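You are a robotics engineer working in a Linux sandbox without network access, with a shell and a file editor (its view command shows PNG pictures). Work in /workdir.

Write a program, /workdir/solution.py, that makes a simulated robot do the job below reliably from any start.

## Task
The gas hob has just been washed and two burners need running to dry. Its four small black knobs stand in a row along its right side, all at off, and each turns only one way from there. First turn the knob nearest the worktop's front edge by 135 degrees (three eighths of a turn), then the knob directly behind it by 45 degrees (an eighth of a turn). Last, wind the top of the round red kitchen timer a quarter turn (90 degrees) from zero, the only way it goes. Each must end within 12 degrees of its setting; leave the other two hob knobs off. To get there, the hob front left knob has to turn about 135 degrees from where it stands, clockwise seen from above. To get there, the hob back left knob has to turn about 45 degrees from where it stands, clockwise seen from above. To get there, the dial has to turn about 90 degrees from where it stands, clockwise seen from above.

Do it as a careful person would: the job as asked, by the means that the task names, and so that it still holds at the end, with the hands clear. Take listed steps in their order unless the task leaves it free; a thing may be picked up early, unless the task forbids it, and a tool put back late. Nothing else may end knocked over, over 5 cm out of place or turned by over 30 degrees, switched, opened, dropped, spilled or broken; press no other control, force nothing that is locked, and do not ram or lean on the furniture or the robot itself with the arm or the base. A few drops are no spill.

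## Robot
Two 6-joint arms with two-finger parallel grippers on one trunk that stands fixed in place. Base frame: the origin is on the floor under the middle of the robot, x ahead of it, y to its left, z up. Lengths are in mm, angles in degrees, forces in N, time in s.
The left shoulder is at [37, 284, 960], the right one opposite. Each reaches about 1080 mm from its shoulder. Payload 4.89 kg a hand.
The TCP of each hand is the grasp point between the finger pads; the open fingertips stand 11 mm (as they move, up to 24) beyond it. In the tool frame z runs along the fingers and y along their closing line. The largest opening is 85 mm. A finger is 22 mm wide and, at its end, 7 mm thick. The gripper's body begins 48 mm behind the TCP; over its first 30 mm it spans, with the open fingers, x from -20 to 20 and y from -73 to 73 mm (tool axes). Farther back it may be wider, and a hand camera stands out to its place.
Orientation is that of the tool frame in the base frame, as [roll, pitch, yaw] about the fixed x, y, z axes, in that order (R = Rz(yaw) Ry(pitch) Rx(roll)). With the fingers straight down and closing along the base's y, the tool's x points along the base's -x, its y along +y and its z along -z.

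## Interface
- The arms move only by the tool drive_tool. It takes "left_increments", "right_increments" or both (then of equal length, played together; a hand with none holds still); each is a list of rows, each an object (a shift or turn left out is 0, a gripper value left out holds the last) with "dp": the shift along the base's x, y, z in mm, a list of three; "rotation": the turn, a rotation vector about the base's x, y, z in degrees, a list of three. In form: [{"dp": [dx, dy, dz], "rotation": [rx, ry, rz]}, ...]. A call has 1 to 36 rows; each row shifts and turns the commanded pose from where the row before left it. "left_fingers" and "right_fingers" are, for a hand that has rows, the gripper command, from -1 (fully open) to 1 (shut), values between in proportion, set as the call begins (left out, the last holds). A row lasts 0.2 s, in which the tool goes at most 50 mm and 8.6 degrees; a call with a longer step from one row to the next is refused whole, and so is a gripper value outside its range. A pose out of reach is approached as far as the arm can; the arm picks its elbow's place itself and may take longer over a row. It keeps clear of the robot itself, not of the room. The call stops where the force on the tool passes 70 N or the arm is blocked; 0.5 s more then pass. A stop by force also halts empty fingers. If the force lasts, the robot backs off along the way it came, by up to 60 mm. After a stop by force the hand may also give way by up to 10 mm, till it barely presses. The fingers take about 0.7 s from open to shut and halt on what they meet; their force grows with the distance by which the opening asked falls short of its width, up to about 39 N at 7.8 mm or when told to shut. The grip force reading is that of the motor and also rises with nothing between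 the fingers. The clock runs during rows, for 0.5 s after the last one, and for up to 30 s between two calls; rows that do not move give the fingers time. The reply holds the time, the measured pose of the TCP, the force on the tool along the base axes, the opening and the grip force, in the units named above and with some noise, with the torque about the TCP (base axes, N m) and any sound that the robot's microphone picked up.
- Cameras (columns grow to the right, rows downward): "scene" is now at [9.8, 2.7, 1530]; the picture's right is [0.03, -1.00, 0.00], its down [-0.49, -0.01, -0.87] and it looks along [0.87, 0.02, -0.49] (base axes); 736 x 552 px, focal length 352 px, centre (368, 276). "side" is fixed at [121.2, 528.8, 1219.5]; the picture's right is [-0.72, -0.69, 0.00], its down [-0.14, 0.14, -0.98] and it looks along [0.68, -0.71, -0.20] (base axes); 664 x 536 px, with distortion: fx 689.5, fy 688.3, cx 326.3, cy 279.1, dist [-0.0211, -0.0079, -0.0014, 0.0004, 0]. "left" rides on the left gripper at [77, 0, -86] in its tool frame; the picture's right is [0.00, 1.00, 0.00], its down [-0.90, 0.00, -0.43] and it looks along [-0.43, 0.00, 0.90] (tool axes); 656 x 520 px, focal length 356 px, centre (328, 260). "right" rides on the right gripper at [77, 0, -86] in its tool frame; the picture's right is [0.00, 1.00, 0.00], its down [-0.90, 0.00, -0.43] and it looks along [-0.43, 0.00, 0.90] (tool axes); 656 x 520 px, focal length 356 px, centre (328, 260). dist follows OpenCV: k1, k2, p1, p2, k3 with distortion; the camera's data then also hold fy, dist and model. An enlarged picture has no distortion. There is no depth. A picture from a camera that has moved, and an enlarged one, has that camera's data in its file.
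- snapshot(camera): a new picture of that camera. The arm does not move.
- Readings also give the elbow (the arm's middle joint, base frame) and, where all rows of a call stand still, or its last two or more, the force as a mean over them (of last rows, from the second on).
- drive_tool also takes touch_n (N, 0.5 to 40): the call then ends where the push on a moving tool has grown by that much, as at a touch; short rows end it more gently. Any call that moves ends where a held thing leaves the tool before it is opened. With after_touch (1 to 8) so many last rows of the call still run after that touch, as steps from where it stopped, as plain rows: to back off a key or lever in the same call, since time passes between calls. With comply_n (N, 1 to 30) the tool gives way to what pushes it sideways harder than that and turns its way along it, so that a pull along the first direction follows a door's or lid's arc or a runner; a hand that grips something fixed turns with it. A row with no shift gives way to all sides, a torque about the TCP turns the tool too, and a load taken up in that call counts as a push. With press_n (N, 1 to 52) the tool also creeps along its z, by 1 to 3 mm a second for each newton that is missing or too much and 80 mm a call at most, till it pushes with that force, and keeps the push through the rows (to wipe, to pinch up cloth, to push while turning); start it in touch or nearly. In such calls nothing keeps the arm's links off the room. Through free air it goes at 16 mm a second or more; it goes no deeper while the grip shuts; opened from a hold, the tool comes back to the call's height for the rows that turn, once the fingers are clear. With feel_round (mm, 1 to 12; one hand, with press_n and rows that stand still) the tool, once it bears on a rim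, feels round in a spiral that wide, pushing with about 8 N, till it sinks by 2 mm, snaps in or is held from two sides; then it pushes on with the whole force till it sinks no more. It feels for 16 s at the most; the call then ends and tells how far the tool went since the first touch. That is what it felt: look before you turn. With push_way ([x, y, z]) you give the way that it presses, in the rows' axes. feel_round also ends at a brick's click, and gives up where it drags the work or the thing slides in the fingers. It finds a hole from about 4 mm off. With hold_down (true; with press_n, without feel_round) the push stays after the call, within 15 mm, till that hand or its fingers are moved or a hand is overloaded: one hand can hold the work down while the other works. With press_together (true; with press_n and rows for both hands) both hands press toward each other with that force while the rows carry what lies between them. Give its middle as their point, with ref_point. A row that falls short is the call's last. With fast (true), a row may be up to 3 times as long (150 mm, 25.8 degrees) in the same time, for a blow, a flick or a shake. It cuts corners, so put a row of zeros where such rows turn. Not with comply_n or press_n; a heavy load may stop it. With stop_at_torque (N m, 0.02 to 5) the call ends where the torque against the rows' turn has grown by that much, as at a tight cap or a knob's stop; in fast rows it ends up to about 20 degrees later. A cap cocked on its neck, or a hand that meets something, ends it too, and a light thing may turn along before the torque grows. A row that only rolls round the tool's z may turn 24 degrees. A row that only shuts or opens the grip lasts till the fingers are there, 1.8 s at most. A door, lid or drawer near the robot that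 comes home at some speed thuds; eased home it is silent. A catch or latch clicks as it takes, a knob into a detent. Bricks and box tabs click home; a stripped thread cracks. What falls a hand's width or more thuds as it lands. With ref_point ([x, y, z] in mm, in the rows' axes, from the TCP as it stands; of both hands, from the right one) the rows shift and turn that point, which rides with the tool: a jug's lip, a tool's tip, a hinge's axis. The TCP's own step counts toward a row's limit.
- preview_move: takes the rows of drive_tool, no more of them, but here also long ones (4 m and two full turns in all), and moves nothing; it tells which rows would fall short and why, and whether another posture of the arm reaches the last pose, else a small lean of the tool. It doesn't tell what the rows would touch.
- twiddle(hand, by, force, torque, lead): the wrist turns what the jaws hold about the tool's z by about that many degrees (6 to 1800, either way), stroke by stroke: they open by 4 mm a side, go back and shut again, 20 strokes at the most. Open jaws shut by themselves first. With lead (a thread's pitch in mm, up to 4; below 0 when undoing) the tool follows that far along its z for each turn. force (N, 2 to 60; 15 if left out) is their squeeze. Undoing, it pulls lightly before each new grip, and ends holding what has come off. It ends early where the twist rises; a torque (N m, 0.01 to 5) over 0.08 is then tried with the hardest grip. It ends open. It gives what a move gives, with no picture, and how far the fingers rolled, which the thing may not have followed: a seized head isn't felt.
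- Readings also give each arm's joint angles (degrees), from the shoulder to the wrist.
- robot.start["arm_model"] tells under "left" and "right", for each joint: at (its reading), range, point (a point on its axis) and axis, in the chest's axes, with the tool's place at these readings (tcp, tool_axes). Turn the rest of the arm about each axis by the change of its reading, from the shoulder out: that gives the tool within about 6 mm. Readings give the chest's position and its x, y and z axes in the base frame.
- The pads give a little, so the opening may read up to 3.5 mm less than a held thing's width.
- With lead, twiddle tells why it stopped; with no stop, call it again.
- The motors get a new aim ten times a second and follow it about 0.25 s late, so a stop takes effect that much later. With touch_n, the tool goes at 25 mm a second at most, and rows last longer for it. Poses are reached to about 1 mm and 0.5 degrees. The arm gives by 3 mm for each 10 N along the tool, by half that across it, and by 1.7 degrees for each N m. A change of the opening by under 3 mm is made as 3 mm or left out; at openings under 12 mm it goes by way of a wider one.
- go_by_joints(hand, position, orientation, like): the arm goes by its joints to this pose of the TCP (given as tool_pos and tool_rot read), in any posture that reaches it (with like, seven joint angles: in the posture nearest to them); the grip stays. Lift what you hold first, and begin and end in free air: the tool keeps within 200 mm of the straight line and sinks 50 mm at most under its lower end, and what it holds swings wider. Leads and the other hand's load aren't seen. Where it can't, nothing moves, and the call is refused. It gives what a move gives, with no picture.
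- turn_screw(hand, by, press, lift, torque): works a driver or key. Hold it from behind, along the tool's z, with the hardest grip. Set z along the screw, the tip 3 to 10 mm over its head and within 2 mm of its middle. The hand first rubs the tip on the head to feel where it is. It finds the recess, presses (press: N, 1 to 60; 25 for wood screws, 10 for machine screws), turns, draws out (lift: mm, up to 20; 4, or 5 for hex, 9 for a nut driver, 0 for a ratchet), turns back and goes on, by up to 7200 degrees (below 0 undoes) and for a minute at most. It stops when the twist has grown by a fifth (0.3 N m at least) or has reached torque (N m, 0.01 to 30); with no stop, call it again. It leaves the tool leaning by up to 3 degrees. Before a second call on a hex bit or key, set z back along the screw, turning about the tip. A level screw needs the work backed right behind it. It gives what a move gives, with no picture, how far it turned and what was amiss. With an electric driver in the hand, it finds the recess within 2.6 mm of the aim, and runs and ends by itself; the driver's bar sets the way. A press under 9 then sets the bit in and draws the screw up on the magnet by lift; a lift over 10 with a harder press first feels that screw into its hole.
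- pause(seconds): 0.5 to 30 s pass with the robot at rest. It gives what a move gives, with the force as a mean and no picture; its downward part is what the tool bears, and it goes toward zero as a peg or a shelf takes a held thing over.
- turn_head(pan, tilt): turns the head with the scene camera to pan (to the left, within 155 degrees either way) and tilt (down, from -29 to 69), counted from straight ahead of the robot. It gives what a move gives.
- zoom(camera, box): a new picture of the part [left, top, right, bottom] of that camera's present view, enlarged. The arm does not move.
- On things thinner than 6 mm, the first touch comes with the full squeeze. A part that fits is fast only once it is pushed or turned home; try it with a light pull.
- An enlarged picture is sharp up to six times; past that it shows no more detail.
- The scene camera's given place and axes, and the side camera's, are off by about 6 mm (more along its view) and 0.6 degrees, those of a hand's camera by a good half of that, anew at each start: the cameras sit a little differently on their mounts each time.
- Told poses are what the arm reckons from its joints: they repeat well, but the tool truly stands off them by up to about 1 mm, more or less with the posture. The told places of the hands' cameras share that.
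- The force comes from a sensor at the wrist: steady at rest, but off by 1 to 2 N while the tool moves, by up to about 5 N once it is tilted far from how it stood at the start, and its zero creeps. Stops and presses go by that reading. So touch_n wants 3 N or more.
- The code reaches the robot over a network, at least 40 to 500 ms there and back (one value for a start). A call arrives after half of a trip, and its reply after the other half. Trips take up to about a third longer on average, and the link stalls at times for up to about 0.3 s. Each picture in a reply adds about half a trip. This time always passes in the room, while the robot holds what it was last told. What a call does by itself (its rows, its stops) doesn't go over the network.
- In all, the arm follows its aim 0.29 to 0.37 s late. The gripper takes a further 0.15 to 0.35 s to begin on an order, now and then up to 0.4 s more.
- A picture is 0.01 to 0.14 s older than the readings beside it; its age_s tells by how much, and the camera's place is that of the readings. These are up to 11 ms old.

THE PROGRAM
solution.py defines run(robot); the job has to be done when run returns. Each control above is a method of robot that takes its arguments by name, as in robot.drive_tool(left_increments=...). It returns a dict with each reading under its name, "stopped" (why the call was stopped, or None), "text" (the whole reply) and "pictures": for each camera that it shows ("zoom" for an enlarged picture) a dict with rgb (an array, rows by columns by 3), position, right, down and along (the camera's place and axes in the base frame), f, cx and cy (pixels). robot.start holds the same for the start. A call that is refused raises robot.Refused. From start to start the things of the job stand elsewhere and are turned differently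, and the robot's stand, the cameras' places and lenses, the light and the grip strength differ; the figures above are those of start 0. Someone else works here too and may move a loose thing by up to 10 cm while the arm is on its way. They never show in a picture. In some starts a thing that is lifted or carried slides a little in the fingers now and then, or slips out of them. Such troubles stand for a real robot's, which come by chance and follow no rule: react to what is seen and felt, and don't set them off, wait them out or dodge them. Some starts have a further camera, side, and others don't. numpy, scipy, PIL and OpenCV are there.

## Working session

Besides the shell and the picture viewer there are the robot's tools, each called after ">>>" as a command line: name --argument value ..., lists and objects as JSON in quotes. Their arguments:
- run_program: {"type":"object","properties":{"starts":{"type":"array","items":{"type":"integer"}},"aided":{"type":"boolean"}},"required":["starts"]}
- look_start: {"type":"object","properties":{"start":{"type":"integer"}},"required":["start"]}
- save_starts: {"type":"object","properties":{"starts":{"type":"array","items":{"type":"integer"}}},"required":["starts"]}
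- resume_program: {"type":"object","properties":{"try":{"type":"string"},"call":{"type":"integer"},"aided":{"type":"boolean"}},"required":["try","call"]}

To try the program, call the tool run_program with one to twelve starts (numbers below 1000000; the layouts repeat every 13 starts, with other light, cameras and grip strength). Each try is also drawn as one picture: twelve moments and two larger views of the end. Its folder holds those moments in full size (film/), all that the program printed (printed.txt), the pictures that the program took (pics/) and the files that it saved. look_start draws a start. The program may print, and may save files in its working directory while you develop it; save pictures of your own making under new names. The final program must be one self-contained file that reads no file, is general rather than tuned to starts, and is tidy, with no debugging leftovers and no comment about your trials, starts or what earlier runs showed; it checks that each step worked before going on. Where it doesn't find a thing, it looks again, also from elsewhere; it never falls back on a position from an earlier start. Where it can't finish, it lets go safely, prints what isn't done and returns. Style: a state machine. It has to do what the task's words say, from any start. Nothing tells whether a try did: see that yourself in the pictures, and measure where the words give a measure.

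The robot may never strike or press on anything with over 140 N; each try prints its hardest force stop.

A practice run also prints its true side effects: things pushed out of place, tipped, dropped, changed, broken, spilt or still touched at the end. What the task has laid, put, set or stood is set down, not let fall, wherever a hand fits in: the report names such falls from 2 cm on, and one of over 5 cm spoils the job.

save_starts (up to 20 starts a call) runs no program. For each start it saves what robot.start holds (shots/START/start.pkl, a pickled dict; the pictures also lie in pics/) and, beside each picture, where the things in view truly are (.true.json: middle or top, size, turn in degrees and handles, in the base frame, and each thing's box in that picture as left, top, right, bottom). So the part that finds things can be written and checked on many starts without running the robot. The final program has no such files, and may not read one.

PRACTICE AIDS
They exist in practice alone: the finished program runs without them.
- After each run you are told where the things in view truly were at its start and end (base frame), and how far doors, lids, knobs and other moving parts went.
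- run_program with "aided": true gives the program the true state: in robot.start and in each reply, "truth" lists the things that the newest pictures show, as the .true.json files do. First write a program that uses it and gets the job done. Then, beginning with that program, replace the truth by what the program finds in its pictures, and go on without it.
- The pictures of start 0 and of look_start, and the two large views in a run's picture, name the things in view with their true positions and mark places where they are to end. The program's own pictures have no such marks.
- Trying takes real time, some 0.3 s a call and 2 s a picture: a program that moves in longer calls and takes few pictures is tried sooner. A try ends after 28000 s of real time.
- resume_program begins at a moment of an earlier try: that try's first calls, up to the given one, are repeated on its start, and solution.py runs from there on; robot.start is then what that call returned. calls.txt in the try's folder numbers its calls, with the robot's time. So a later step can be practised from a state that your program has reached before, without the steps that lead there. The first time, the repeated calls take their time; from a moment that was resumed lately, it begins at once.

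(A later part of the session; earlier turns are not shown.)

```bash
cd /workdir && cat solution.py | head -c 29000
```

```text
"""Turn on two hob knobs, then wind the kitchen timer a quarter turn.

The head camera finds the things; a hand camera places them exactly and reads the knobs'
pointers and the timer's scale before and after every stroke. A knob is gripped and turned.
The timer stands loose, so the fingertips bear on its cap: that holds its body fast on the
worktop while the cap turns.

Lengths are in mm, angles in degrees, forces in N, all in the robot's base frame.
"""
import functools
import itertools
import math
from dataclasses import dataclass, field

import cv2
import numpy as np
from numpy.linalg import norm
from scipy import ndimage
from scipy.optimize import least_squares
from scipy.spatial.transform import Rotation

# The job; all turns are clockwise seen from above.
KNOB_SETTINGS = (("front knob", 135.0), ("second knob", 45.0))
TIMER_SETTING = 90.0
CLOSE_ENOUGH = 5.0
TIMER_RUN_DOWN = 0.1        # degrees a second: sixty minutes to a full turn
TIMER_LEAD = 2.5            # what it runs down while it is checked and the hand withdraws
MOST_STROKES = 8            # for each thing
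MOST_RECOVERIES = 6

# The robot.
UP = np.array([0.0, 0.0, 1.0])
FINGERS_DOWN = Rotation.from_matrix(np.diag([-1.0, 1.0, -1.0]))
HAND_CAMERA = np.array([77.0, 0.0, -86.0])
MOUNT_PLAY = np.array([3.5, 3.5, 7.0, 0.007, 0.007, 0.007])     # mm and radians, camera axes
REST_OFFSET = np.array([400.0, 0.0, 220.0])                     # from the arm's base
WIDE_OPEN = 85.3
MOST_ROWS = 36
TURN_STEP = 5.0
ELBOW_BEND, FREE_BEND = 22.0, 16.0      # least bend in contact and in free air
SHORTEST_SPAN = 300.0
ROLL_LIMIT = 160.0
HOVER = 65.0

# Holding a knob.
KNOB_OPENING = 52.0
KNOB_WIDTHS = (29.0, 41.0)
KNOB_GRIP_DEPTH = 12.0      # of the grip, under the knob's top
KNOB_PAD_REACH = 18.0       # of the grip, beyond the TCP
KNOB_TORQUE_LIMIT = 1.0     # N m
KNOB_LEANS = range(0, 32, 2)

# Bearing on the timer.
TIMER_RADIUS = 31.0
TIMER_OPENING = 26.0
FINGERTIP_CORNER = np.array([10.5, 0.0, 24.0])      # tool frame, at that opening
TIMER_PUSH, HARDEST_PUSH = 32.0, 48.0
TIMER_LEANS = range(6, 48, 2)

# Looking.
USUAL_WORKTOP = 900.0       # only a first guess; heights are measured
KNOB_HEIGHT, TIMER_HEIGHT = 30.0, 60.0
SEARCH_MIDDLE, SEARCH_EXTENT = np.array([900.0, 0.0]), np.array([450.0, 700.0])
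FARTHEST_WORK = 1120.0
LEAST_CONTRAST = 0.5
PRINT_RADIUS = TIMER_RADIUS + 0.2       # of the scale and the mark on the timer's side
STRIP_AZIMUTHS = np.arange(0.0, 360.0, 0.5)
NUMERAL_DEPTHS = np.arange(13.5, 19.7, 0.25)        # under the timer's top
INDEX_DEPTHS = np.arange(31.0, 37.0, 0.5)
SCALE_NUMERALS = (0, 10, 20, 40, 50)
SCALE_MARGIN = 40.0
INDEX_TINT = 0.15
INDEX_DOUBTS = (2.0, 13.0)      # seen head-on, and the most that is of use


# ---------------------------------------------------------------- geometry

class Trouble(Exception):
    """A step that cannot be carried out."""


def wrap(angle):
    return (angle + 180.0) % 360.0 - 180.0


def level(azimuth):
    """Horizontal unit vector(s) at an azimuth, counted anticlockwise from the base's x."""
    a = np.radians(azimuth)
    return np.stack([np.cos(a), np.sin(a), np.zeros_like(a)], axis=-1)


def azimuth_of(vector):
    return math.degrees(math.atan2(vector[1], vector[0]))


@dataclass
class Pose:
    """TCP place, spin about the vertical, and lean of the fingers (a level vector, degrees)."""
    place: np.ndarray
    spin: float
    lean: np.ndarray

    @property
    def rotation(self):
        return (Rotation.from_rotvec(np.cross(self.lean, UP), degrees=True)
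                * Rotation.from_rotvec(UP * self.spin, degrees=True) * FINGERS_DOWN)

    @property
    def pointing(self):
        return self.rotation.apply(UP)

    def shifted(self, shift):
        return Pose(self.place + shift, self.spin, self.lean)

    def backed(self, distance):
        return self.shifted(-distance * self.pointing)

    def toward(self, other, share):
        return Pose(self.place + share * (other.place - self.place),
                    self.spin + share * (other.spin - self.spin),
                    self.lean + share * (other.lean - self.lean))

    def turned(self, pivot, clockwise):
        """This pose, carried round the vertical through pivot."""
        turn = Rotation.from_rotvec(-UP * clockwise, degrees=True)
        return Pose(pivot + turn.apply(self.place - pivot), self.spin - clockwise,
                    turn.apply(self.lean))


def rows_along(poses):
    return [{"dp": (b.place - a.place).tolist(),
             "rotation": (b.rotation * a.rotation.inv()).as_rotvec(degrees=True).tolist()}
            for a, b in zip(poses, poses[1:])]


def still(count):
    return [{"dp": [0.0, 0.0, 0.0]} for _ in range(count)]


# ---------------------------------------------------------------- arms

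class Arm:
    """One arm: what it can reach, and its moves."""

    def __init__(self, robot, name):
        self.robot, self.name, self.reply = robot, name, robot.start
        model = robot.start["arm_model"][name]
        joints, axes = np.array(model["point"]), np.array(model["axis"])
        self.base = joints[0] + robot.start["chest position"]
        self.sidestep = (joints[6] - joints[0]) @ axes[1]
        self.upper_arm = norm(np.cross(joints[3] - joints[1], axes[1]))
        self.forearm = norm(np.cross(joints[4] - joints[3], axes[1]))
        self.wrist = abs((joints[6] - joints[5]) @ axes[5])
        self.hand = abs((model["tcp"] - joints[5]) @ axes[6])
        self.rest = Pose(self.base + REST_OFFSET, 0.0, np.zeros(3))

    def reading(self, what):
        return np.array(self.reply[f"{self.name}_{what}"], dtype=float)

    def heading(self, point):
        """Azimuth of the arm's plane when its wrist is over point."""
        way = (point - self.base)[:2]
        return azimuth_of(way) - math.degrees(math.asin(np.clip(self.sidestep / norm(way), -1, 1)))

    def reaches(self, pose, bend=ELBOW_BEND):
        """Whether pose leaves the elbow bent and the last wrist joint off its limits."""
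        x, y, z = pose.rotation.as_matrix().T
        wrist = pose.place - self.hand * z
        ahead = level(self.heading(wrist))
        link = np.cross(z, np.cross(UP, ahead))
        link /= norm(link)
        span = wrist - self.wrist * link - self.base
        longest = (self.upper_arm + self.forearm) * math.cos(math.radians(bend / 2))
        roll = math.degrees(math.atan2(link @ y, -link @ x))
        return SHORTEST_SPAN < math.hypot(span @ ahead, span[2]) < longest and abs(roll) < ROLL_LIMIT

    def unwound(self, pose):
        """pose, with its spin counted so that the wrist gets there without passing its limit."""
        heading = self.heading(pose.place)
        return Pose(pose.place, heading + wrap(pose.spin - heading), pose.lean)

    @property
    def pose(self):
        rotation = Rotation.from_euler("xyz", self.reading("tool_rot"), degrees=True)
        z = rotation.apply(UP)
        lean = level(azimuth_of(z)) * math.degrees(math.atan2(norm(z[:2]), -z[2]))
        unspun = Pose(self.reading("tool_pos"), 0.0, lean)
        spin = (unspun.rotation.inv() * rotation).as_rotvec(degrees=True)[2]
        return self.unwound(Pose(unspun.place, -spin, lean))

    def drive(self, rows, opening=None, **options):
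        """Play rows; True unless the call was stopped."""
        options[f"{self.name}_increments"] = rows
        if opening is not None:
            options[f"{self.name}_fingers"] = 1.0 - 2.0 * opening / WIDE_OPEN
        self.reply = self.robot.drive_tool(**options)
        return not self.reply["stopped"]

    def glide(self, goal, opening=None, step=35.0, **options):
        """One straight move; True unless it was stopped."""
        start, goal = self.pose, self.unwound(goal)
        turn = abs(goal.spin - start.spin) + norm(goal.lean - start.lean)
        count = max(1, math.ceil(norm(goal.place - start.place) / step), math.ceil(turn / 8.0))
        rows = rows_along([start.toward(goal, i / count) for i in range(count + 1)]) + still(1)
        if opening is not None and abs(opening - self.reading("grip_width")) > 3.0:
            rows += still(5 - len(rows))
        return all(self.drive(rows[i:i + MOST_ROWS], opening, **options)
                   for i in range(0, len(rows), MOST_ROWS))

    def go(self, goal, opening=None, within=3.0):
        """Move through free air until the hand stands at goal."""
        for _ in range(3):
            if not self.glide(goal, opening):
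                raise Trouble(f"the {self.name} arm was stopped: {self.reply['stopped']}")
            miss = norm(self.pose.place - goal.place)
            if miss < within:
                return
        if miss > 5.0:
            raise Trouble(f"the {self.name} arm falls {miss:.0f} mm short")

    def park(self):
        if norm(self.pose.place - self.rest.place) > 20.0:
            self.go(self.rest, WIDE_OPEN)

    def set_fingers(self, opening):
        self.drive(still(5), opening)
        return float(self.reading("grip_width"))

    def turn(self, pivot, clockwise, **options):
        """Carry the hand round the vertical through pivot; returns how far it went."""
        start, count = self.pose, max(2, math.ceil(abs(clockwise) / TURN_STEP))
        arc = [start.turned(pivot, clockwise * i / count) for i in range(count + 1)]
        self.drive(still(2) + rows_along(arc) + still(1), **options)
        return start.spin - self.pose.spin

    def plan_stroke(self, hold, top, clockwise, leans):
        """(first pose, angle) of the next stroke of a turn, as upright as reach allows.

        Far from the robot the hand has to lean outward, and long turns are split up.
        """
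        outward = azimuth_of(top - self.base)
        for longest, most_lean in ((180.0, 16.0), (50.0, 34.0), (25.0, 90.0)):
            stroke = clockwise / max(1, math.ceil(abs(clockwise) / longest))
            for lean, aside in itertools.product(leans, (0, 8, -8, 16, -16)):
                if lean > most_lean:
                    break
                first = hold(top, outward + aside + stroke / 2, lean)
                arc = [first.turned(top, stroke * share) for share in (0.0, 0.5, 1.0)]
                if all(self.reaches(pose) and self.reaches(pose.backed(HOVER), FREE_BEND)
                       for pose in arc):
                    return first, stroke
        raise Trouble(f"the {self.name} arm cannot reach that far")

    def overview(self, point, spin):
        """Pose from which the hand camera looks down at point and on along the azimuth spin."""
        for lean, distance in itertools.product((20, 30, 40, 50), (200.0, 160.0)):
            pose = Pose(point, spin, lean * level(spin)).backed(distance)
            if self.reaches(pose, FREE_BEND):
                return pose
        raise Trouble(f"the {self.name} arm cannot look that far")

    def side_view(self, top, azimuth):
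        """Pose over the timer from which the hand camera sees its side near an azimuth, or None."""
        outward = level(azimuth_of(top - self.base))
        choices = itertools.product((0, 15, -15, 30, -30, 45, -45, 60, -60), (0, 25, -25, 50, -50),
                                    (0, 10, 20, 30, 40), (130, 110, 90))
        for aside, twist, lean, distance in sorted(
                choices, key=lambda c: 2 * abs(c[0]) + 0.4 * abs(c[1]) + 0.7 * c[2] - c[3]):
            pose = Pose(np.zeros(3), azimuth + aside + twist - 180.0, lean * outward)
            rotation = pose.rotation
            pose.place = top + distance * level(azimuth + aside) - rotation.apply(HAND_CAMERA)
            pose.place[2] = top[2] + 48.0 + 55.0 * math.sin(math.radians(lean))
            rim = top + TIMER_RADIUS * level(azimuth + aside + np.array([-60.0, 0.0, 60.0]))
            rays = rotation.inv().apply(rim - 25.0 * UP - pose.place) - HAND_CAMERA
            inward, across = -rays[:, 0] / rays[:, 2], np.abs(rays[:, 1] / rays[:, 2])
            before_fingers = (inward > -0.05) & (inward < 0.58) & (across < 0.7)
            between_fingers = (inward > 0.0) & (inward < 1.1) & (across < 0.36)
            if np.all(before_fingers | between_fingers) and self.reaches(pose, FREE_BEND):
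                return pose
        return None


def knob_hold(top, spin, lean):
    """Pose in which the ends of the pads lie against the side of a knob."""
    return Pose(top - KNOB_GRIP_DEPTH * UP, spin, lean * level(spin)).backed(KNOB_PAD_REACH)


def timer_hold(top, spin, lean):
    """Pose in which the low corners of the fingertips rest on the cap, either side of its middle."""
    pose = Pose(top, spin, lean * level(spin))
    return pose.shifted(-pose.rotation.apply(FINGERTIP_CORNER))


# ---------------------------------------------------------------- pictures

class View:
    """A picture together with its camera."""

    def __init__(self, picture):
        self.rgb = np.asarray(picture["rgb"], dtype=np.float32)
        self.position = np.asarray(picture["position"], dtype=float)
        self.axes = np.array([picture["right"], picture["down"], picture["along"]], dtype=float)
        self.focal = float(picture["f"])
        self.centre = np.array([picture["cx"], picture["cy"]], dtype=float) - 0.5

    def project(self, points):
        local = (points - self.position) @ self.axes.T
        return self.centre + self.focal * local[..., :2] / np.maximum(local[..., 2:], 1e-3)

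    def sample(self, image, points):
        return sample(image, self.project(points))

    def box_round(self, point, radius):
        """A box of the picture's own proportions that takes in a ball round point."""
        size = np.array(self.rgb.shape[1::-1], dtype=float)
        half = self.focal * radius / ((point - self.position) @ self.axes[2])
        half = size * np.clip(half / size[1], 1.0 / 12.0, 0.45)
        middle = np.clip(self.project(point), half, size - half)
        return [int(edge) for edge in (*(middle - half), *(middle + half))]


def sample(image, pixels):
    """Values of image at (column, row) pairs; NaN outside it."""
    return ndimage.map_coordinates(image, [pixels[..., 1], pixels[..., 0]], order=1, cval=np.nan)


def darkness(rgb):
    return -np.log(cv2.GaussianBlur(rgb, (0, 0), 1.0).mean(axis=2) + 10.0)


def redness(rgb):
    red, green, blue = cv2.split(cv2.GaussianBlur(rgb, (0, 0), 1.2))
    light = cv2.GaussianBlur(cv2.dilate(red, np.ones((17, 17))), (0, 0), 3.0)
    excess = red - np.maximum(green, blue) - np.maximum(green - blue, 0.0)
    return np.maximum(excess, 0.0) / (light + 25.0)


@dataclass
class Shape:
    """An upright round thing: rings of (radius, depth under its top), and what sets it off."""
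    rings: tuple
    cue: object

    def points(self, top):
        around = level(np.arange(0.0, 360.0, 4.0))
        return np.concatenate([top + radius * around - depth * UP for radius, depth in self.rings])


KNOB = Shape(((17.8, 27.3), (16.6, 1.2), (15.6, 0.0)), darkness)
CAP = Shape(((TIMER_RADIUS, 13.0), (TIMER_RADIUS, 11.1), (27.8, 5.0), (17.0, 0.0)), redness)


def spot(view, shape, height, middle=SEARCH_MIDDLE, extent=SEARCH_EXTENT):
    """(contrast, top) of all that looks like shape with its top at height, the clearest first."""
    x, y = np.meshgrid(*map(np.arange, middle[:2] - extent, middle[:2] + extent, (3.0, 3.0)))
    tops = np.stack([x, y, np.full_like(x, height)], axis=-1)
    cue, (radius, depth) = shape.cue(view.rgb), shape.rings[0]
    ways = level(np.arange(10.0, 360.0, 20.0))
    contrast = np.zeros(x.shape)
    for way in ways:
        near_side = (view.position - tops) @ way > 0
        middles = tops - near_side[..., None] * depth * UP
        step = (view.sample(cue, middles + 0.65 * radius * way)
                - view.sample(cue, middles + 1.4 * radius * way))
        contrast += np.clip(np.nan_to_num(step) / 0.35, -1.0, 1.0) / len(ways)
    contrast = ndimage.gaussian_filter(contrast, 0.8)
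    peaks = (contrast == ndimage.maximum_filter(contrast, 15)) & (contrast > LEAST_CONTRAST)
    return sorted(zip(contrast[peaks], tops[peaks]), key=lambda found: -found[0])


def find_knob_row(view, height):
    """Tops of four evenly spaced knobs in a row leading away from the robot, or None."""
    found = spot(view, KNOB, height)
    contrast, tops = np.array([c for c, _ in found]), np.array([t for _, t in found])
    best, best_contrast = None, 0.0
    for first, last in itertools.permutations(tops, 2):
        step = (last - first) / 3.0
        if first[0] > FARTHEST_WORK or not 50.0 < norm(step) < 160.0 or abs(azimuth_of(step)) > 30.0:
            continue
        gaps = norm(tops - (first + np.arange(-1, 4)[:, None] * step)[:, None], axis=2)
        nearest = gaps.argmin(axis=1)
        before, *members = np.where(gaps.min(axis=1) < 12.0, contrast[nearest], 0.0)
        if before < 0.85 * min(members) and sum(members) > best_contrast:
            best, best_contrast = tops[nearest[1:]], sum(members)
    return best


def fit_outline(view, shape, top, least_share=0.55):
    """The middle of the shape's top, from its outline near the guess; None if too little fits."""
    cue = shape.cue(view.rgb)
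    for reach in (8.0, 6.0, 4.0, 2.0, 1.2):
        scale = view.focal / ((top - view.position) @ view.axes[2])
        pixels = view.project(shape.points(top))
        hull = cv2.convexHull(pixels.astype(np.float32))[:, 0].astype(float)
        sides = np.roll(hull, -1, axis=0) - hull
        ends = np.cumsum(norm(sides, axis=1))
        along = np.linspace(0.0, ends[-1], 90, endpoint=False)
        i = np.searchsorted(ends, along, side="right")
        tangents = sides[i] / norm(sides[i], axis=1, keepdims=True)
        outline = hull[i] + sides[i] - tangents * (ends[i] - along)[:, None]
        normals = tangents @ np.array([[0.0, -1.0], [1.0, 0.0]])
        offsets = np.arange(-reach * scale - 1.0, reach * scale + 1.0, 0.25)
        probes = outline[:, None] + offsets[:, None] * normals[:, None]
        gap = max(1.5, 0.3 * scale) * normals[:, None]
        drop = np.nan_to_num(sample(cue, probes - gap) - sample(cue, probes + gap))
        clear = drop.max(axis=1) > 0.08
        if clear.mean() < least_share:
            return None
        edges = (outline * normals).sum(axis=1) + offsets[drop.argmax(axis=1)]

        def misfit(shift):
            bounds = (view.project(shape.points(top + shift)) @ normals.T).max(axis=0)
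            return (bounds - edges)[clear] / scale

        fit = least_squares(misfit, np.zeros(3), loss="cauchy", f_scale=reach / 6.0, x_scale=5.0)
        top = top + fit.x
    agreeing = np.abs(fit.fun) < max(0.5, 1.0 / scale)
    return top if agreeing.sum() > least_share * len(outline) else None


@dataclass
class Sighting:
    """A picture, and where a thing's top lies according to that picture alone."""
    view: View
    top: np.ndarray


def read_pointer(sighting):
    """Azimuth of the white line on a knob's top, or None."""
    x, y = np.meshgrid(*[np.arange(-18.0, 18.0, 0.2)] * 2)
    face = sighting.top + np.stack([x, y, np.zeros_like(x)], axis=-1)
    grey = np.nan_to_num(sighting.view.sample(sighting.view.rgb.mean(axis=2), face))
    lines = ndimage.white_tophat(ndimage.grey_opening(grey, 5), 21) * (np.hypot(x, y) < 15.0)
    labels, count = ndimage.label(lines > max(15.0, 0.6 * np.percentile(lines, 99.4)))
    if not count:
        return None
    line = labels == 1 + np.bincount(labels.ravel())[1:].argmax()
    points = np.column_stack([x[line], y[line]])
    middle = points.mean(axis=0)
    if len(points) < 150 or norm(middle) < 7.0:
        return None
    axis = np.linalg.eigh(np.cov(points.T))[1][:, 1]
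    azimuth = azimuth_of(axis * np.sign(axis @ middle))
    return azimuth if abs(wrap(azimuth - azimuth_of(middle))) < 15.0 else None


def faces(sighting, azimuth):
    """Cosine of the angle at which the camera saw the timer's side at the azimuth(s)."""
    ways = level(azimuth)
    rays = sighting.view.position - (sighting.top + TIMER_RADIUS * ways - 20.0 * UP)
    return (rays * ways).sum(axis=-1) / norm(rays, axis=-1)


def unroll(sighting, depths):
    """The timer's side as a strip (depth by azimuth by colour), and how squarely each azimuth shows."""
    view = sighting.view
    wall = sighting.top + PRINT_RADIUS * level(STRIP_AZIMUTHS) - depths[:, None, None] * UP
    strip = np.stack([view.sample(channel, wall) for channel in cv2.split(view.rgb)], axis=-1)
    in_picture = ~np.isnan(strip).any(axis=(0, 2))
    return np.nan_to_num(strip), in_picture * faces(sighting, STRIP_AZIMUTHS)


@functools.cache
def drawn_numerals():
    """The minute numerals of the timer's scale as a strip, with the 0 at azimuth 0."""
    strip = np.zeros((len(NUMERAL_DEPTHS), len(STRIP_AZIMUTHS)))
    for minutes in SCALE_NUMERALS:
        text = str(minutes)
        for i, digit in enumerate(text):
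            glyph = cv2.putText(np.zeros((120, 120), np.uint8), digit, (20, 95),
                                cv2.FONT_HERSHEY_SIMPLEX, 3.0, 255, 10)[26:104, 21:81]
            glyph = cv2.resize(glyph, (16, 22), interpolation=cv2.INTER_AREA) / 255.0
            strip[1:23, 12 * minutes + 16 * i - 8 * len(text) + np.arange(16)] = glyph
    return ndimage.gaussian_filter(strip, 1.0, mode=("nearest", "wrap"))


def scale_match(sighting):
    """For each azimuth, how well the numerals in a picture agree with the scale's 0 being there."""
    strip, facing = unroll(sighting, NUMERAL_DEPTHS)
    grey = strip.mean(axis=2)
    paper = ndimage.grey_closing(grey, (1, 25), mode="wrap")
    ink = np.clip(2.0 * (1.0 - grey / (paper + 1.0)) - 0.1, 0.0, 1.0)
    ink = ndimage.gaussian_filter(ink, 0.7)
    weight, drawn = np.clip(8.0 * (facing - 0.12), 0.0, 1.0), drawn_numerals()

    def correlate(seen, pattern):
        return np.fft.irfft(np.fft.rfft(seen) * np.fft.rfft(pattern).conj()).sum(axis=0)

    return 2.0 * correlate(weight * ink, drawn) - correlate(weight, drawn ** 2)


def read_zero(sightings):
    """Azimuth of the 0 of the timer's scale, or None if the pictures leave it in doubt."""
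    match = sum(scale_match(sighting) for sighting in sightings)
    zero = STRIP_AZIMUTHS[match.argmax()]
    rival = match[np.abs(wrap(STRIP_AZIMUTHS - zero)) > 5.0].max()
    return zero if match.max() - max(rival, 0.0) > SCALE_MARGIN else None


def index_match(sighting):
    """For each azimuth, how much a picture shows a narrow red mark on the timer's body there."""
    strip, facing = unroll(sighting, INDEX_DEPTHS)
    red, green, blue = np.median(strip, axis=0).T
    tint = ndimage.gaussian_filter1d((red - np.maximum(green, blue)) / (red + 25.0), 2.0, mode="wrap")
    ridge = tint - np.maximum(np.roll(tint, 14), np.roll(tint, -14))
    return np.minimum(ridge, tint) * (facing > 0.04)


def read_index(sightings, first, last):
    """(doubt, azimuth) of the mark on the body, sought from first anticlockwise to last, or None.

    The more the mark is seen from the side, the less sure is its azimuth.
    """
    possible = (STRIP_AZIMUTHS - first) % 360.0 < last - first
    ways, found = level(STRIP_AZIMUTHS), []
    for sighting in sightings:
        rays = (sighting.view.position - sighting.top - TIMER_RADIUS * ways) * (1.0 - UP)
        doubt = INDEX_DOUBTS[0] * norm(rays, axis=1) / np.maximum((rays * ways).sum(axis=1), 1e-6)
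        match = index_match(sighting) * possible * (doubt < INDEX_DOUBTS[1])
        if match.max() > INDEX_TINT:
            found.append((doubt[match.argmax()], STRIP_AZIMUTHS[match.argmax()]))
    return min(found, default=None)


@dataclass
class Track:
    """A thing that stands still: the best knowledge of its top, and the sightings it rests on."""
    shape: Shape
    top: np.ndarray
    sightings: list = field(default_factory=list)


class Eye:
    """A hand camera. Seeing things from several sides tells how it really sits on its mount."""

    def __init__(self, robot, name):
        self.robot, self.name, self.tracks = robot, name, []

    def snapshot(self):
        return View(self.robot.snapshot(camera=self.name)["pictures"][self.name])

    def sight(self, shape, guess, within, least_share=0.55):
        """A close look at the shape nearest to guess, or None."""
        wide = self.snapshot()
        spots = [top for _, top in spot(wide, shape, guess[2], guess, within)]
        for top in sorted(spots, key=lambda top: norm(top - guess))[:2]:
            box = wide.box_round(top - 15.0 * UP, shape.rings[0][0] + 28.0)
            close = View(self.robot.zoom(camera=self.name, box=box)["pictures"]["zoom"])
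            top = fit_outline(close, shape, top, least_share)
            if top is not None:
                return Sighting(close, top)
        return None

    def start_track(self, shape, guess):
        self.tracks = [track for track in self.tracks if track.sightings]
        self.tracks.append(Track(shape, guess))
        return self.tracks[-1]

    def observe(self, track, within=40.0):
        """Look at a thing and place it anew; returns the sighting, or None if it is not seen."""
        sighting = self.sight(track.shape, track.top, within)
        if sighting is not None:
            track.sightings.append(sighting)
            if not self.adjust():
                self.tracks = [other for other in self.tracks if other is not track]
                raise Trouble("it is no longer where it was seen before")
        return sighting

    def adjust(self):
        """Fit the tops of all tracks and the mount's error; False if the sightings disagree."""
        tracks = [track for track in self.tracks if track.sightings]

        def misfit(unknowns):
            mount, tops = unknowns[:6] * MOUNT_PLAY, unknowns[6:].reshape(-1, 3)
            errors = [unknowns[:6]]
            for track, top in zip(tracks, tops):
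                for seen in track.sightings:
                    ray = seen.view.axes @ (seen.top - seen.view.position)
                    error = seen.view.axes @ (seen.top - top) + mount[:3] + np.cross(mount[3:], ray)
                    deep = (error @ ray) * ray / (ray @ ray)
                    errors.append((error - deep) / (0.5 + 0.001 * norm(ray))
                                  + deep / (0.02 * norm(ray)))
            return np.concatenate(errors)

        start = np.concatenate([np.zeros(6)] + [track.sightings[-1].top for track in tracks])
        fit = least_squares(misfit, start, loss="soft_l1", f_scale=1.5)
        if np.abs(fit.fun).max() > 6.0:
            return False
        for track, top in zip(tracks, fit.x[6:].reshape(-1, 3)):
            track.top = top
        return True


# ---------------------------------------------------------------- the job

@dataclass
class Knob:
    name: str
    setting: float
    track: Track = None
    off: float = None           # azimuth of its pointer at off
    turned: float = 0.0
    strokes: int = 0
    done: bool = False

    @property
    def left_to_turn(self):
        return self.setting - self.turned

    def read(self, sightings):
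        """Take its turn from the pointer in these pictures; False if none of them shows it."""
        azimuths = [a for a in map(read_pointer, sightings) if a is not None]
        if not azimuths:
            return False
        pointer = azimuths[0] + np.median(wrap(np.array(azimuths) - azimuths[0]))
        if self.off is None:
            self.off = pointer
        self.turned = wrap(self.off - pointer)
        return True


@dataclass
class Timer:
    track: Track = None
    index: float = None         # azimuth of the mark on its body, while it stays in one place
    wound: float = 0.0
    wound_at: float = 0.0       # the time at which it stood at wound
    push: float = TIMER_PUSH
    strokes: int = 0
    done: bool = False

    def stands_at(self, time):
        return max(0.0, self.wound - TIMER_RUN_DOWN * (time - self.wound_at))


class Job:
    """The state machine. Each state is a method that returns the next state, or None at the end.

    make_room -> find_knobs -> (aim_at_knob -> turn_knob -> check_knob), till both are set ->
    make_room -> find_timer -> read_timer -> (aim_at_timer -> wind_timer -> read_timer), till it
    is set -> withdraw -> report. After trouble the hand lets go and the search begins anew.
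    """

    def __init__(self, robot):
        self.robot = robot
        self.arms = [Arm(robot, name) for name in ("left", "right")]
        self.eyes = {arm.name: Eye(robot, arm.name) for arm in self.arms}
        self.knobs = [Knob(name, setting) for name, setting in KNOB_SETTINGS]
        self.timer = Timer()
        self.recoveries = 0

    def run(self):
        state = self.make_room
        while state is not None:
            try:
                state = state()
            except (Trouble, self.robot.Refused, ValueError) as trouble:
                print(f"{state.__name__}: {trouble}")
                self.recoveries += 1
                self.let_go()
                state = self.make_room if self.recoveries <= MOST_RECOVERIES else self.withdraw

    #
```

```bash
cd /workdir && tail -c +28990 solution.py; ls runs/019_start2012; for d in runs/018_* runs/019_*; do echo "== $d"; tail -n 4 $d/printed.txt; done
```

```text
draw

    # ---- helpers

    @property
    def eye(self):
        return self.eyes[self.arm.name]

    @property
    def knob(self):
        """The knob whose turn it is, or None."""
        return next((knob for knob in self.knobs if not knob.done), None)

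    @property
    def time(self):
        return max(arm.reply["t"] for arm in self.arms)

    @property
    def left_to_wind(self):
        return TIMER_SETTING + TIMER_LEAD - self.timer.stands_at(self.time)

    def take_arm(self, point):
        """Work with the arm nearest to point, and keep the other one out of the way."""
        self.arm, other = sorted(self.arms, key=lambda arm: norm(point - arm.base))
        other.park()

    def let_go(self):
        """Open the working hand a little and lift it clear."""
        try:
            self.arm.set_fingers(min(WIDE_OPEN, self.arm.reading("grip_width") + 18.0))
            pose = self.arm.pose
            if pose.place[2] < self.arm.rest.place[2] - HOVER:
                self.arm.glide(pose.backed(HOVER))
        except self.robot.Refused as refusal:
            print(f"let_go: {refusal}")

    def search_views(self):
        """Pictures of the worktop, first from the head, then from each hand."""
        height, width = self.robot.start["pictures"]["scene"]["rgb"].shape[:2]
        box = [width // 4, height // 4, 3 * width // 4, 3 * height // 4]
        for pan in np.roll((0, 18, -18), self.recoveries):
            self.robot.turn_head(pan=int(pan), tilt=36)
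            yield View(self.robot.zoom(camera="scene", box=box)["pictures"]["zoom"])
        for across in (100.0, 300.0, -100.0, -300.0):
            point = np.array([750.0, across, USUAL_WORKTOP + 100.0])
            self.take_arm(point)
            self.arm.go(self.arm.overview(point, 0.0), WIDE_OPEN)
            yield self.eye.snapshot()

    def look_along_stroke(self, track, hold, clockwise, leans):
        """Look at a thing from over the end, middle and start of its stroke, to find its axis."""
        first, stroke = self.arm.plan_stroke(hold, track.top, clockwise, leans)
        sightings = []
        for pose in [first.turned(track.top, stroke * share) for share in (1.0, 0.5, 0.0)]:
            self.arm.go(pose.backed(HOVER), WIDE_OPEN)
            sightings.append(self.eye.observe(track))
        sightings = [sighting for sighting in sightings if sighting is not None]
        if len(sightings) < 2:
            raise Trouble("it is not seen from close by")
        return sightings

    def look_round_timer(self, reader, azimuth, asides):
        """Look at the timer's side, from near an azimuth outward, until reader makes something out."""
        track = self.timer.track
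        for side in azimuth + np.array(asides):
            if reader(track.sightings) is not None:
                break
            seen = any(faces(sighting, side) > 0.3 for sighting in track.sightings)
            pose = None if seen else self.arm.side_view(track.top, side)
            if pose is not None:
                self.arm.go(pose, WIDE_OPEN)
                self.eye.observe(track)
        return reader(track.sightings)

    def check_timer_body(self, first, last):
        """See whether the timer's body has turned; its mark lies between these azimuths."""
        reader = functools.partial(read_index, first=first, last=last)
        found = self.look_round_timer(reader, self.timer.index, (0, -60, 60, -120))
        if found is None:
            print("The mark on the timer's body is hidden; the body is taken to have stood still.")
            return
        doubt, index = found
        if abs(wrap(index - self.timer.index)) > doubt:
            self.timer.index = index

    # ---- states

    def make_room(self):
        for arm in self.arms:
            arm.park()
        return self.find_knobs if self.knob else self.find_timer

    def find_knobs(self):
        height = USUAL_WORKTOP + KNOB_HEIGHT
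        for view in self.search_views():
            row = find_knob_row(view, height)
            if row is None:
                continue
            self.take_arm(row[1])
            self.arm.go(self.arm.overview(row[0], azimuth_of(row[3] - row[0])), WIDE_OPEN)
            row = find_knob_row(self.eye.snapshot(), height)
            if row is not None:
                for knob, top in zip(self.knobs, row):
                    knob.track = self.eye.start_track(KNOB, top)
                    self.eye.observe(knob.track)
                if all(knob.track.sightings for knob in self.knobs):
                    return self.aim_at_knob
            self.arm.park()
        raise Trouble("the row of knobs is not found")

    def aim_at_knob(self):
        knob = self.knob
        if knob.strokes >= MOST_STROKES:
            return self.withdraw
        sightings = self.look_along_stroke(knob.track, knob_hold, knob.left_to_turn, KNOB_LEANS)
        if not knob.read(sightings):
            raise Trouble(f"the {knob.name}'s pointer is not seen")
        return self.check_knob if abs(knob.left_to_turn) < CLOSE_ENOUGH else self.turn_knob

    def turn_knob(self):
        arm, knob, top = self.arm, self.knob, self.knob.track.top
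        first, stroke = arm.plan_stroke(knob_hold, top, knob.left_to_turn, KNOB_LEANS)
        arm.go(first.backed(35.0), KNOB_OPENING, within=0.6)
        if not arm.glide(first, step=5.0, touch_n=8.0):
            raise Trouble(f"the fingers met something on their way round the {knob.name}")
        if not KNOB_WIDTHS[0] < arm.set_fingers(0.0) < KNOB_WIDTHS[1]:
            raise Trouble(f"the fingers did not close on the {knob.name}")
        knob.strokes += 1
        arm.turn(top, stroke, stop_at_torque=KNOB_TORQUE_LIMIT)
        arm.set_fingers(KNOB_OPENING)
        arm.go(arm.pose.backed(HOVER))
        return self.check_knob

    def check_knob(self):
        knob, here = self.knob, self.arm.pose
        for back in (0.0, 20.0, 40.0):
            if back:
                self.arm.go(here.turned(knob.track.top, -back))
            sighting = self.eye.observe(knob.track)
            if sighting is not None and knob.read([sighting]):
                break
        else:
            raise Trouble(f"the {knob.name}'s pointer is not seen")
        print(f"The {knob.name} stands at {knob.turned:.1f} degrees.")
        knob.done = abs(knob.left_to_turn) < CLOSE_ENOUGH
        return self.aim_at_knob if self.knob else self.make_room

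    def find_timer(self):
        height = self.knobs[0].track.top[2] - KNOB_HEIGHT + TIMER_HEIGHT
        self.timer.index = None
        for view in self.search_views():
            reds = [top for _, top in spot(view, CAP, height) if top[0] < FARTHEST_WORK]
            for top in sorted(reds, key=lambda top: fit_outline(view, CAP, top) is None)[:2]:
                self.take_arm(top)
                self.arm.go(self.arm.overview(top, azimuth_of(top - self.arm.base)), WIDE_OPEN)
                track = self.timer.track = self.eye.start_track(CAP, top)
                if self.eye.observe(track, within=160.0) is not None:
                    if all(norm(track.top - self.arm.base) < norm(track.top - other.base) + 40.0
                           for other in self.arms):
                        return self.read_timer
                self.arm.park()
        raise Trouble("the timer is not found")

    def read_timer(self):
        timer = self.timer
        near_side = azimuth_of(self.arm.base - timer.track.top)
        zero = self.look_round_timer(read_zero, near_side, (0, 70, -70, 130, -130))
        if zero is None:
            raise Trouble("the timer's scale cannot be read")
        time, expected = self.time, timer.stands_at(self.time)
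        if timer.index is None:
            timer.index = zero + expected
        if timer.strokes:
            self.check_timer_body(zero - 10.0, zero + expected + 15.0)
        timer.wound, timer.wound_at = wrap(timer.index - zero), time
        print(f"The timer stands at {timer.wound:.1f} degrees.")
        if timer.wound < expected - 2.0 * CLOSE_ENOUGH:
            timer.push = min(HARDEST_PUSH, timer.push + 8.0)
        timer.done = abs(self.left_to_wind) < CLOSE_ENOUGH
        return self.withdraw if timer.done else self.aim_at_timer

    def aim_at_timer(self):
        timer = self.timer
        if timer.strokes >= MOST_STROKES:
            return self.withdraw
        self.look_along_stroke(timer.track, timer_hold, self.left_to_wind, TIMER_LEANS)
        return self.wind_timer

    def wind_timer(self):
        arm, timer, top = self.arm, self.timer, self.timer.track.top
        first, stroke = arm.plan_stroke(timer_hold, top, self.left_to_wind, TIMER_LEANS)
        arm.go(first.shifted(18.0 * UP), TIMER_OPENING, within=0.6)
        if arm.glide(first.shifted(-15.0 * UP), step=2.0, touch_n=6.0):
            raise Trouble("the fingertips did not meet the timer")
        before = timer.track.sightings[-1]
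        now = self.eye.sight(CAP, before.top, 30.0, least_share=0.35)
        if now is None or norm((now.top - before.top)[:2]) > 6.0:
            raise Trouble("the timer is not under the fingertips")
        bearing = {"press_n": timer.push, "push_way": [0.0, 0.0, -1.0]}
        arm.drive(still(6), **bearing)
        timer.strokes += 1
        turned = arm.turn(top, stroke, **bearing)
        timer.wound, timer.wound_at = timer.stands_at(self.time) + turned, self.time
        clear = arm.pose.backed(HOVER)
        arm.drive([{"dp": [0.0, 0.0, 35.0]}], TIMER_OPENING + 8.0)
        arm.go(clear, WIDE_OPEN)
        timer.track = self.eye.start_track(CAP, top)
        if self.eye.observe(timer.track) is None:
            raise Trouble("the timer is not seen after the stroke")
        return self.read_timer

    def withdraw(self):
        for arm in self.arms:
            try:
                arm.park()
            except (Trouble, self.robot.Refused) as trouble:
                print(f"withdraw: {trouble}")
        return self.report

    def report(self):
        missing = [knob.name for knob in self.knobs if not knob.done]
        missing += [] if self.timer.done else ["timer"]
        print(f"Not done: {', '.join(missing)}." if missing else "Both knobs and the timer are set.")


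def run(robot):
    Job(robot).run()
calls.txt
film
film.png
pics
printed.txt
solution.py
== runs/018_start2014
The second knob stands at 44.6 degrees.
The timer stands at 0.0 degrees.
The timer stands at 91.0 degrees.
Both knobs and the timer are set.
== runs/018_start52354
The timer stands at 0.0 degrees.
The timer stands at 45.0 degrees.
The timer stands at 91.0 degrees.
Both knobs and the timer are set.
== runs/019_start2002
The second knob stands at 44.9 degrees.
The timer stands at 0.0 degrees.
The timer stands at 91.5 degrees.
Both knobs and the timer are set.
== runs/019_start2003
The second knob stands at 45.5 degrees.
The timer stands at 0.0 degrees.
The timer stands at 91.0 degrees.
Both knobs and the timer are set.
== runs/019_start2004
The second knob stands at 44.9 degrees.
The timer stands at 0.0 degrees.
The timer stands at 92.0 degrees.
Both knobs and the timer are set.
== runs/019_start2005
The timer stands at 0.0 degrees.
The timer stands at 45.0 degrees.
The timer stands at 90.5 degrees.
Both knobs and the timer are set.
== runs/019_start2006
The second knob stands at 45.6 degrees.
The timer stands at 0.0 degrees.
The timer stands at 91.0 degrees.
Both knobs and the timer are set.
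== runs/019_start2007
The second knob stands at 44.5 degrees.
The timer stands at 0.0 degrees.
The timer stands at 91.5 degrees.
Both knobs and the timer are set.
== runs/019_start2008
The second knob stands at 45.3 degrees.
The timer stands at 0.0 degrees.
The timer stands at 91.0 degrees.
Both knobs and the timer are set.
== runs/019_start2009
The second knob stands at 45.1 degrees.
The timer stands at 0.0 degrees.
The timer stands at 91.5 degrees.
Both knobs and the timer are set.
== runs/019_start2010
The second knob stands at 45.2 degrees.
The timer stands at 0.0 degrees.
The timer stands at 91.5 degrees.
Both knobs and the timer are set.
== runs/019_start2011
The second knob stands at 44.8 degrees.
The timer stands at 0.0 degrees.
The timer stands at 90.5 degrees.
Both knobs and the timer are set.
== runs/019_start2012
The timer stands at 0.0 degrees.
The timer stands at 45.0 degrees.
The timer stands at 90.0 degrees.
Both knobs and the timer are set.
== runs/019_start2013
The second knob stands at 44.9 degrees.
The timer stands at 0.0 degrees.
The timer stands at 90.5 degrees.
Both knobs and the timer are set.
```

View /workdir/runs/019_start2012/film.png

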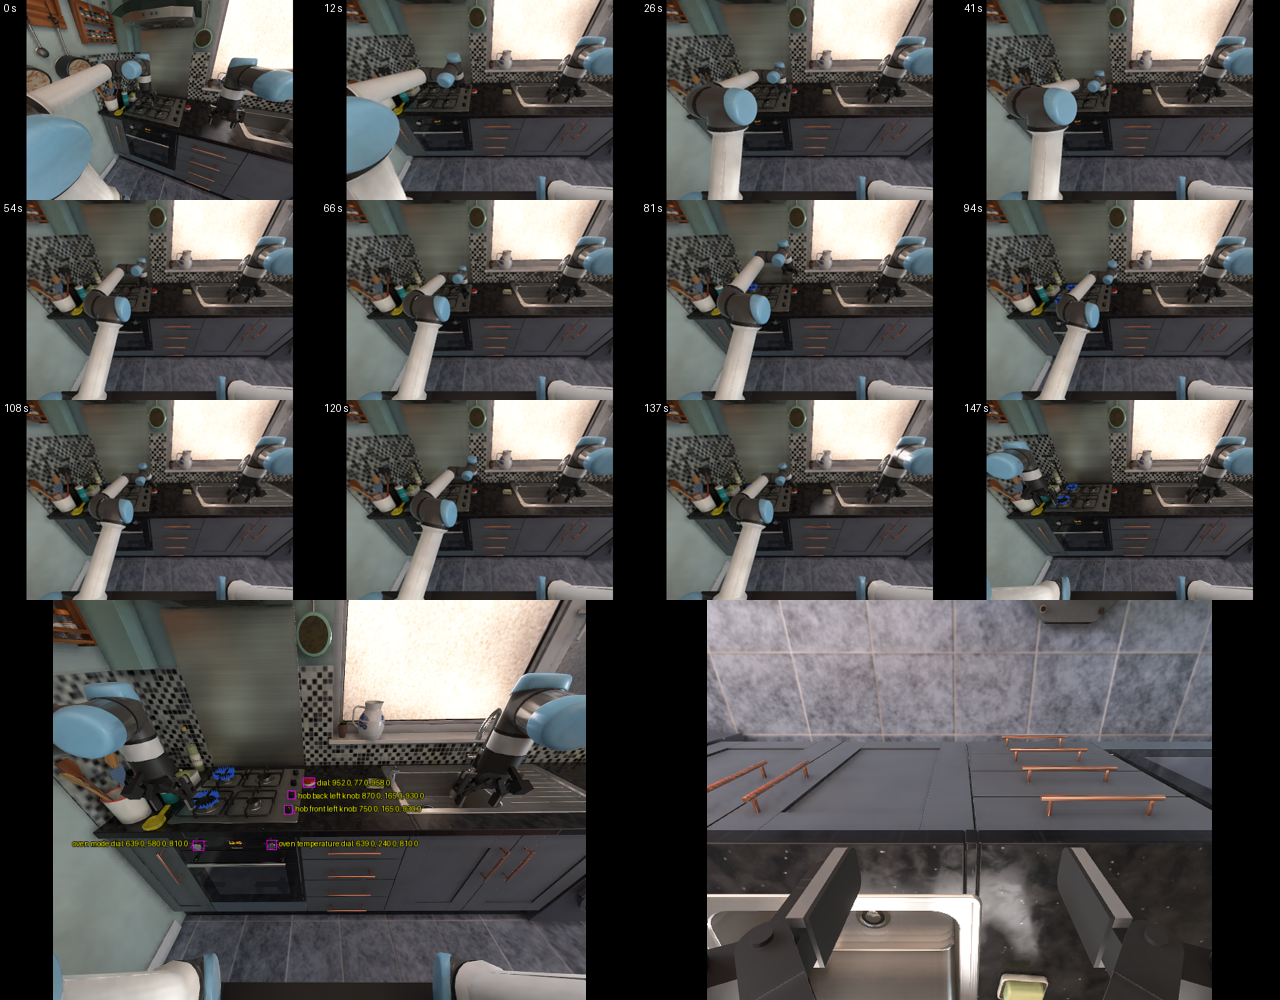

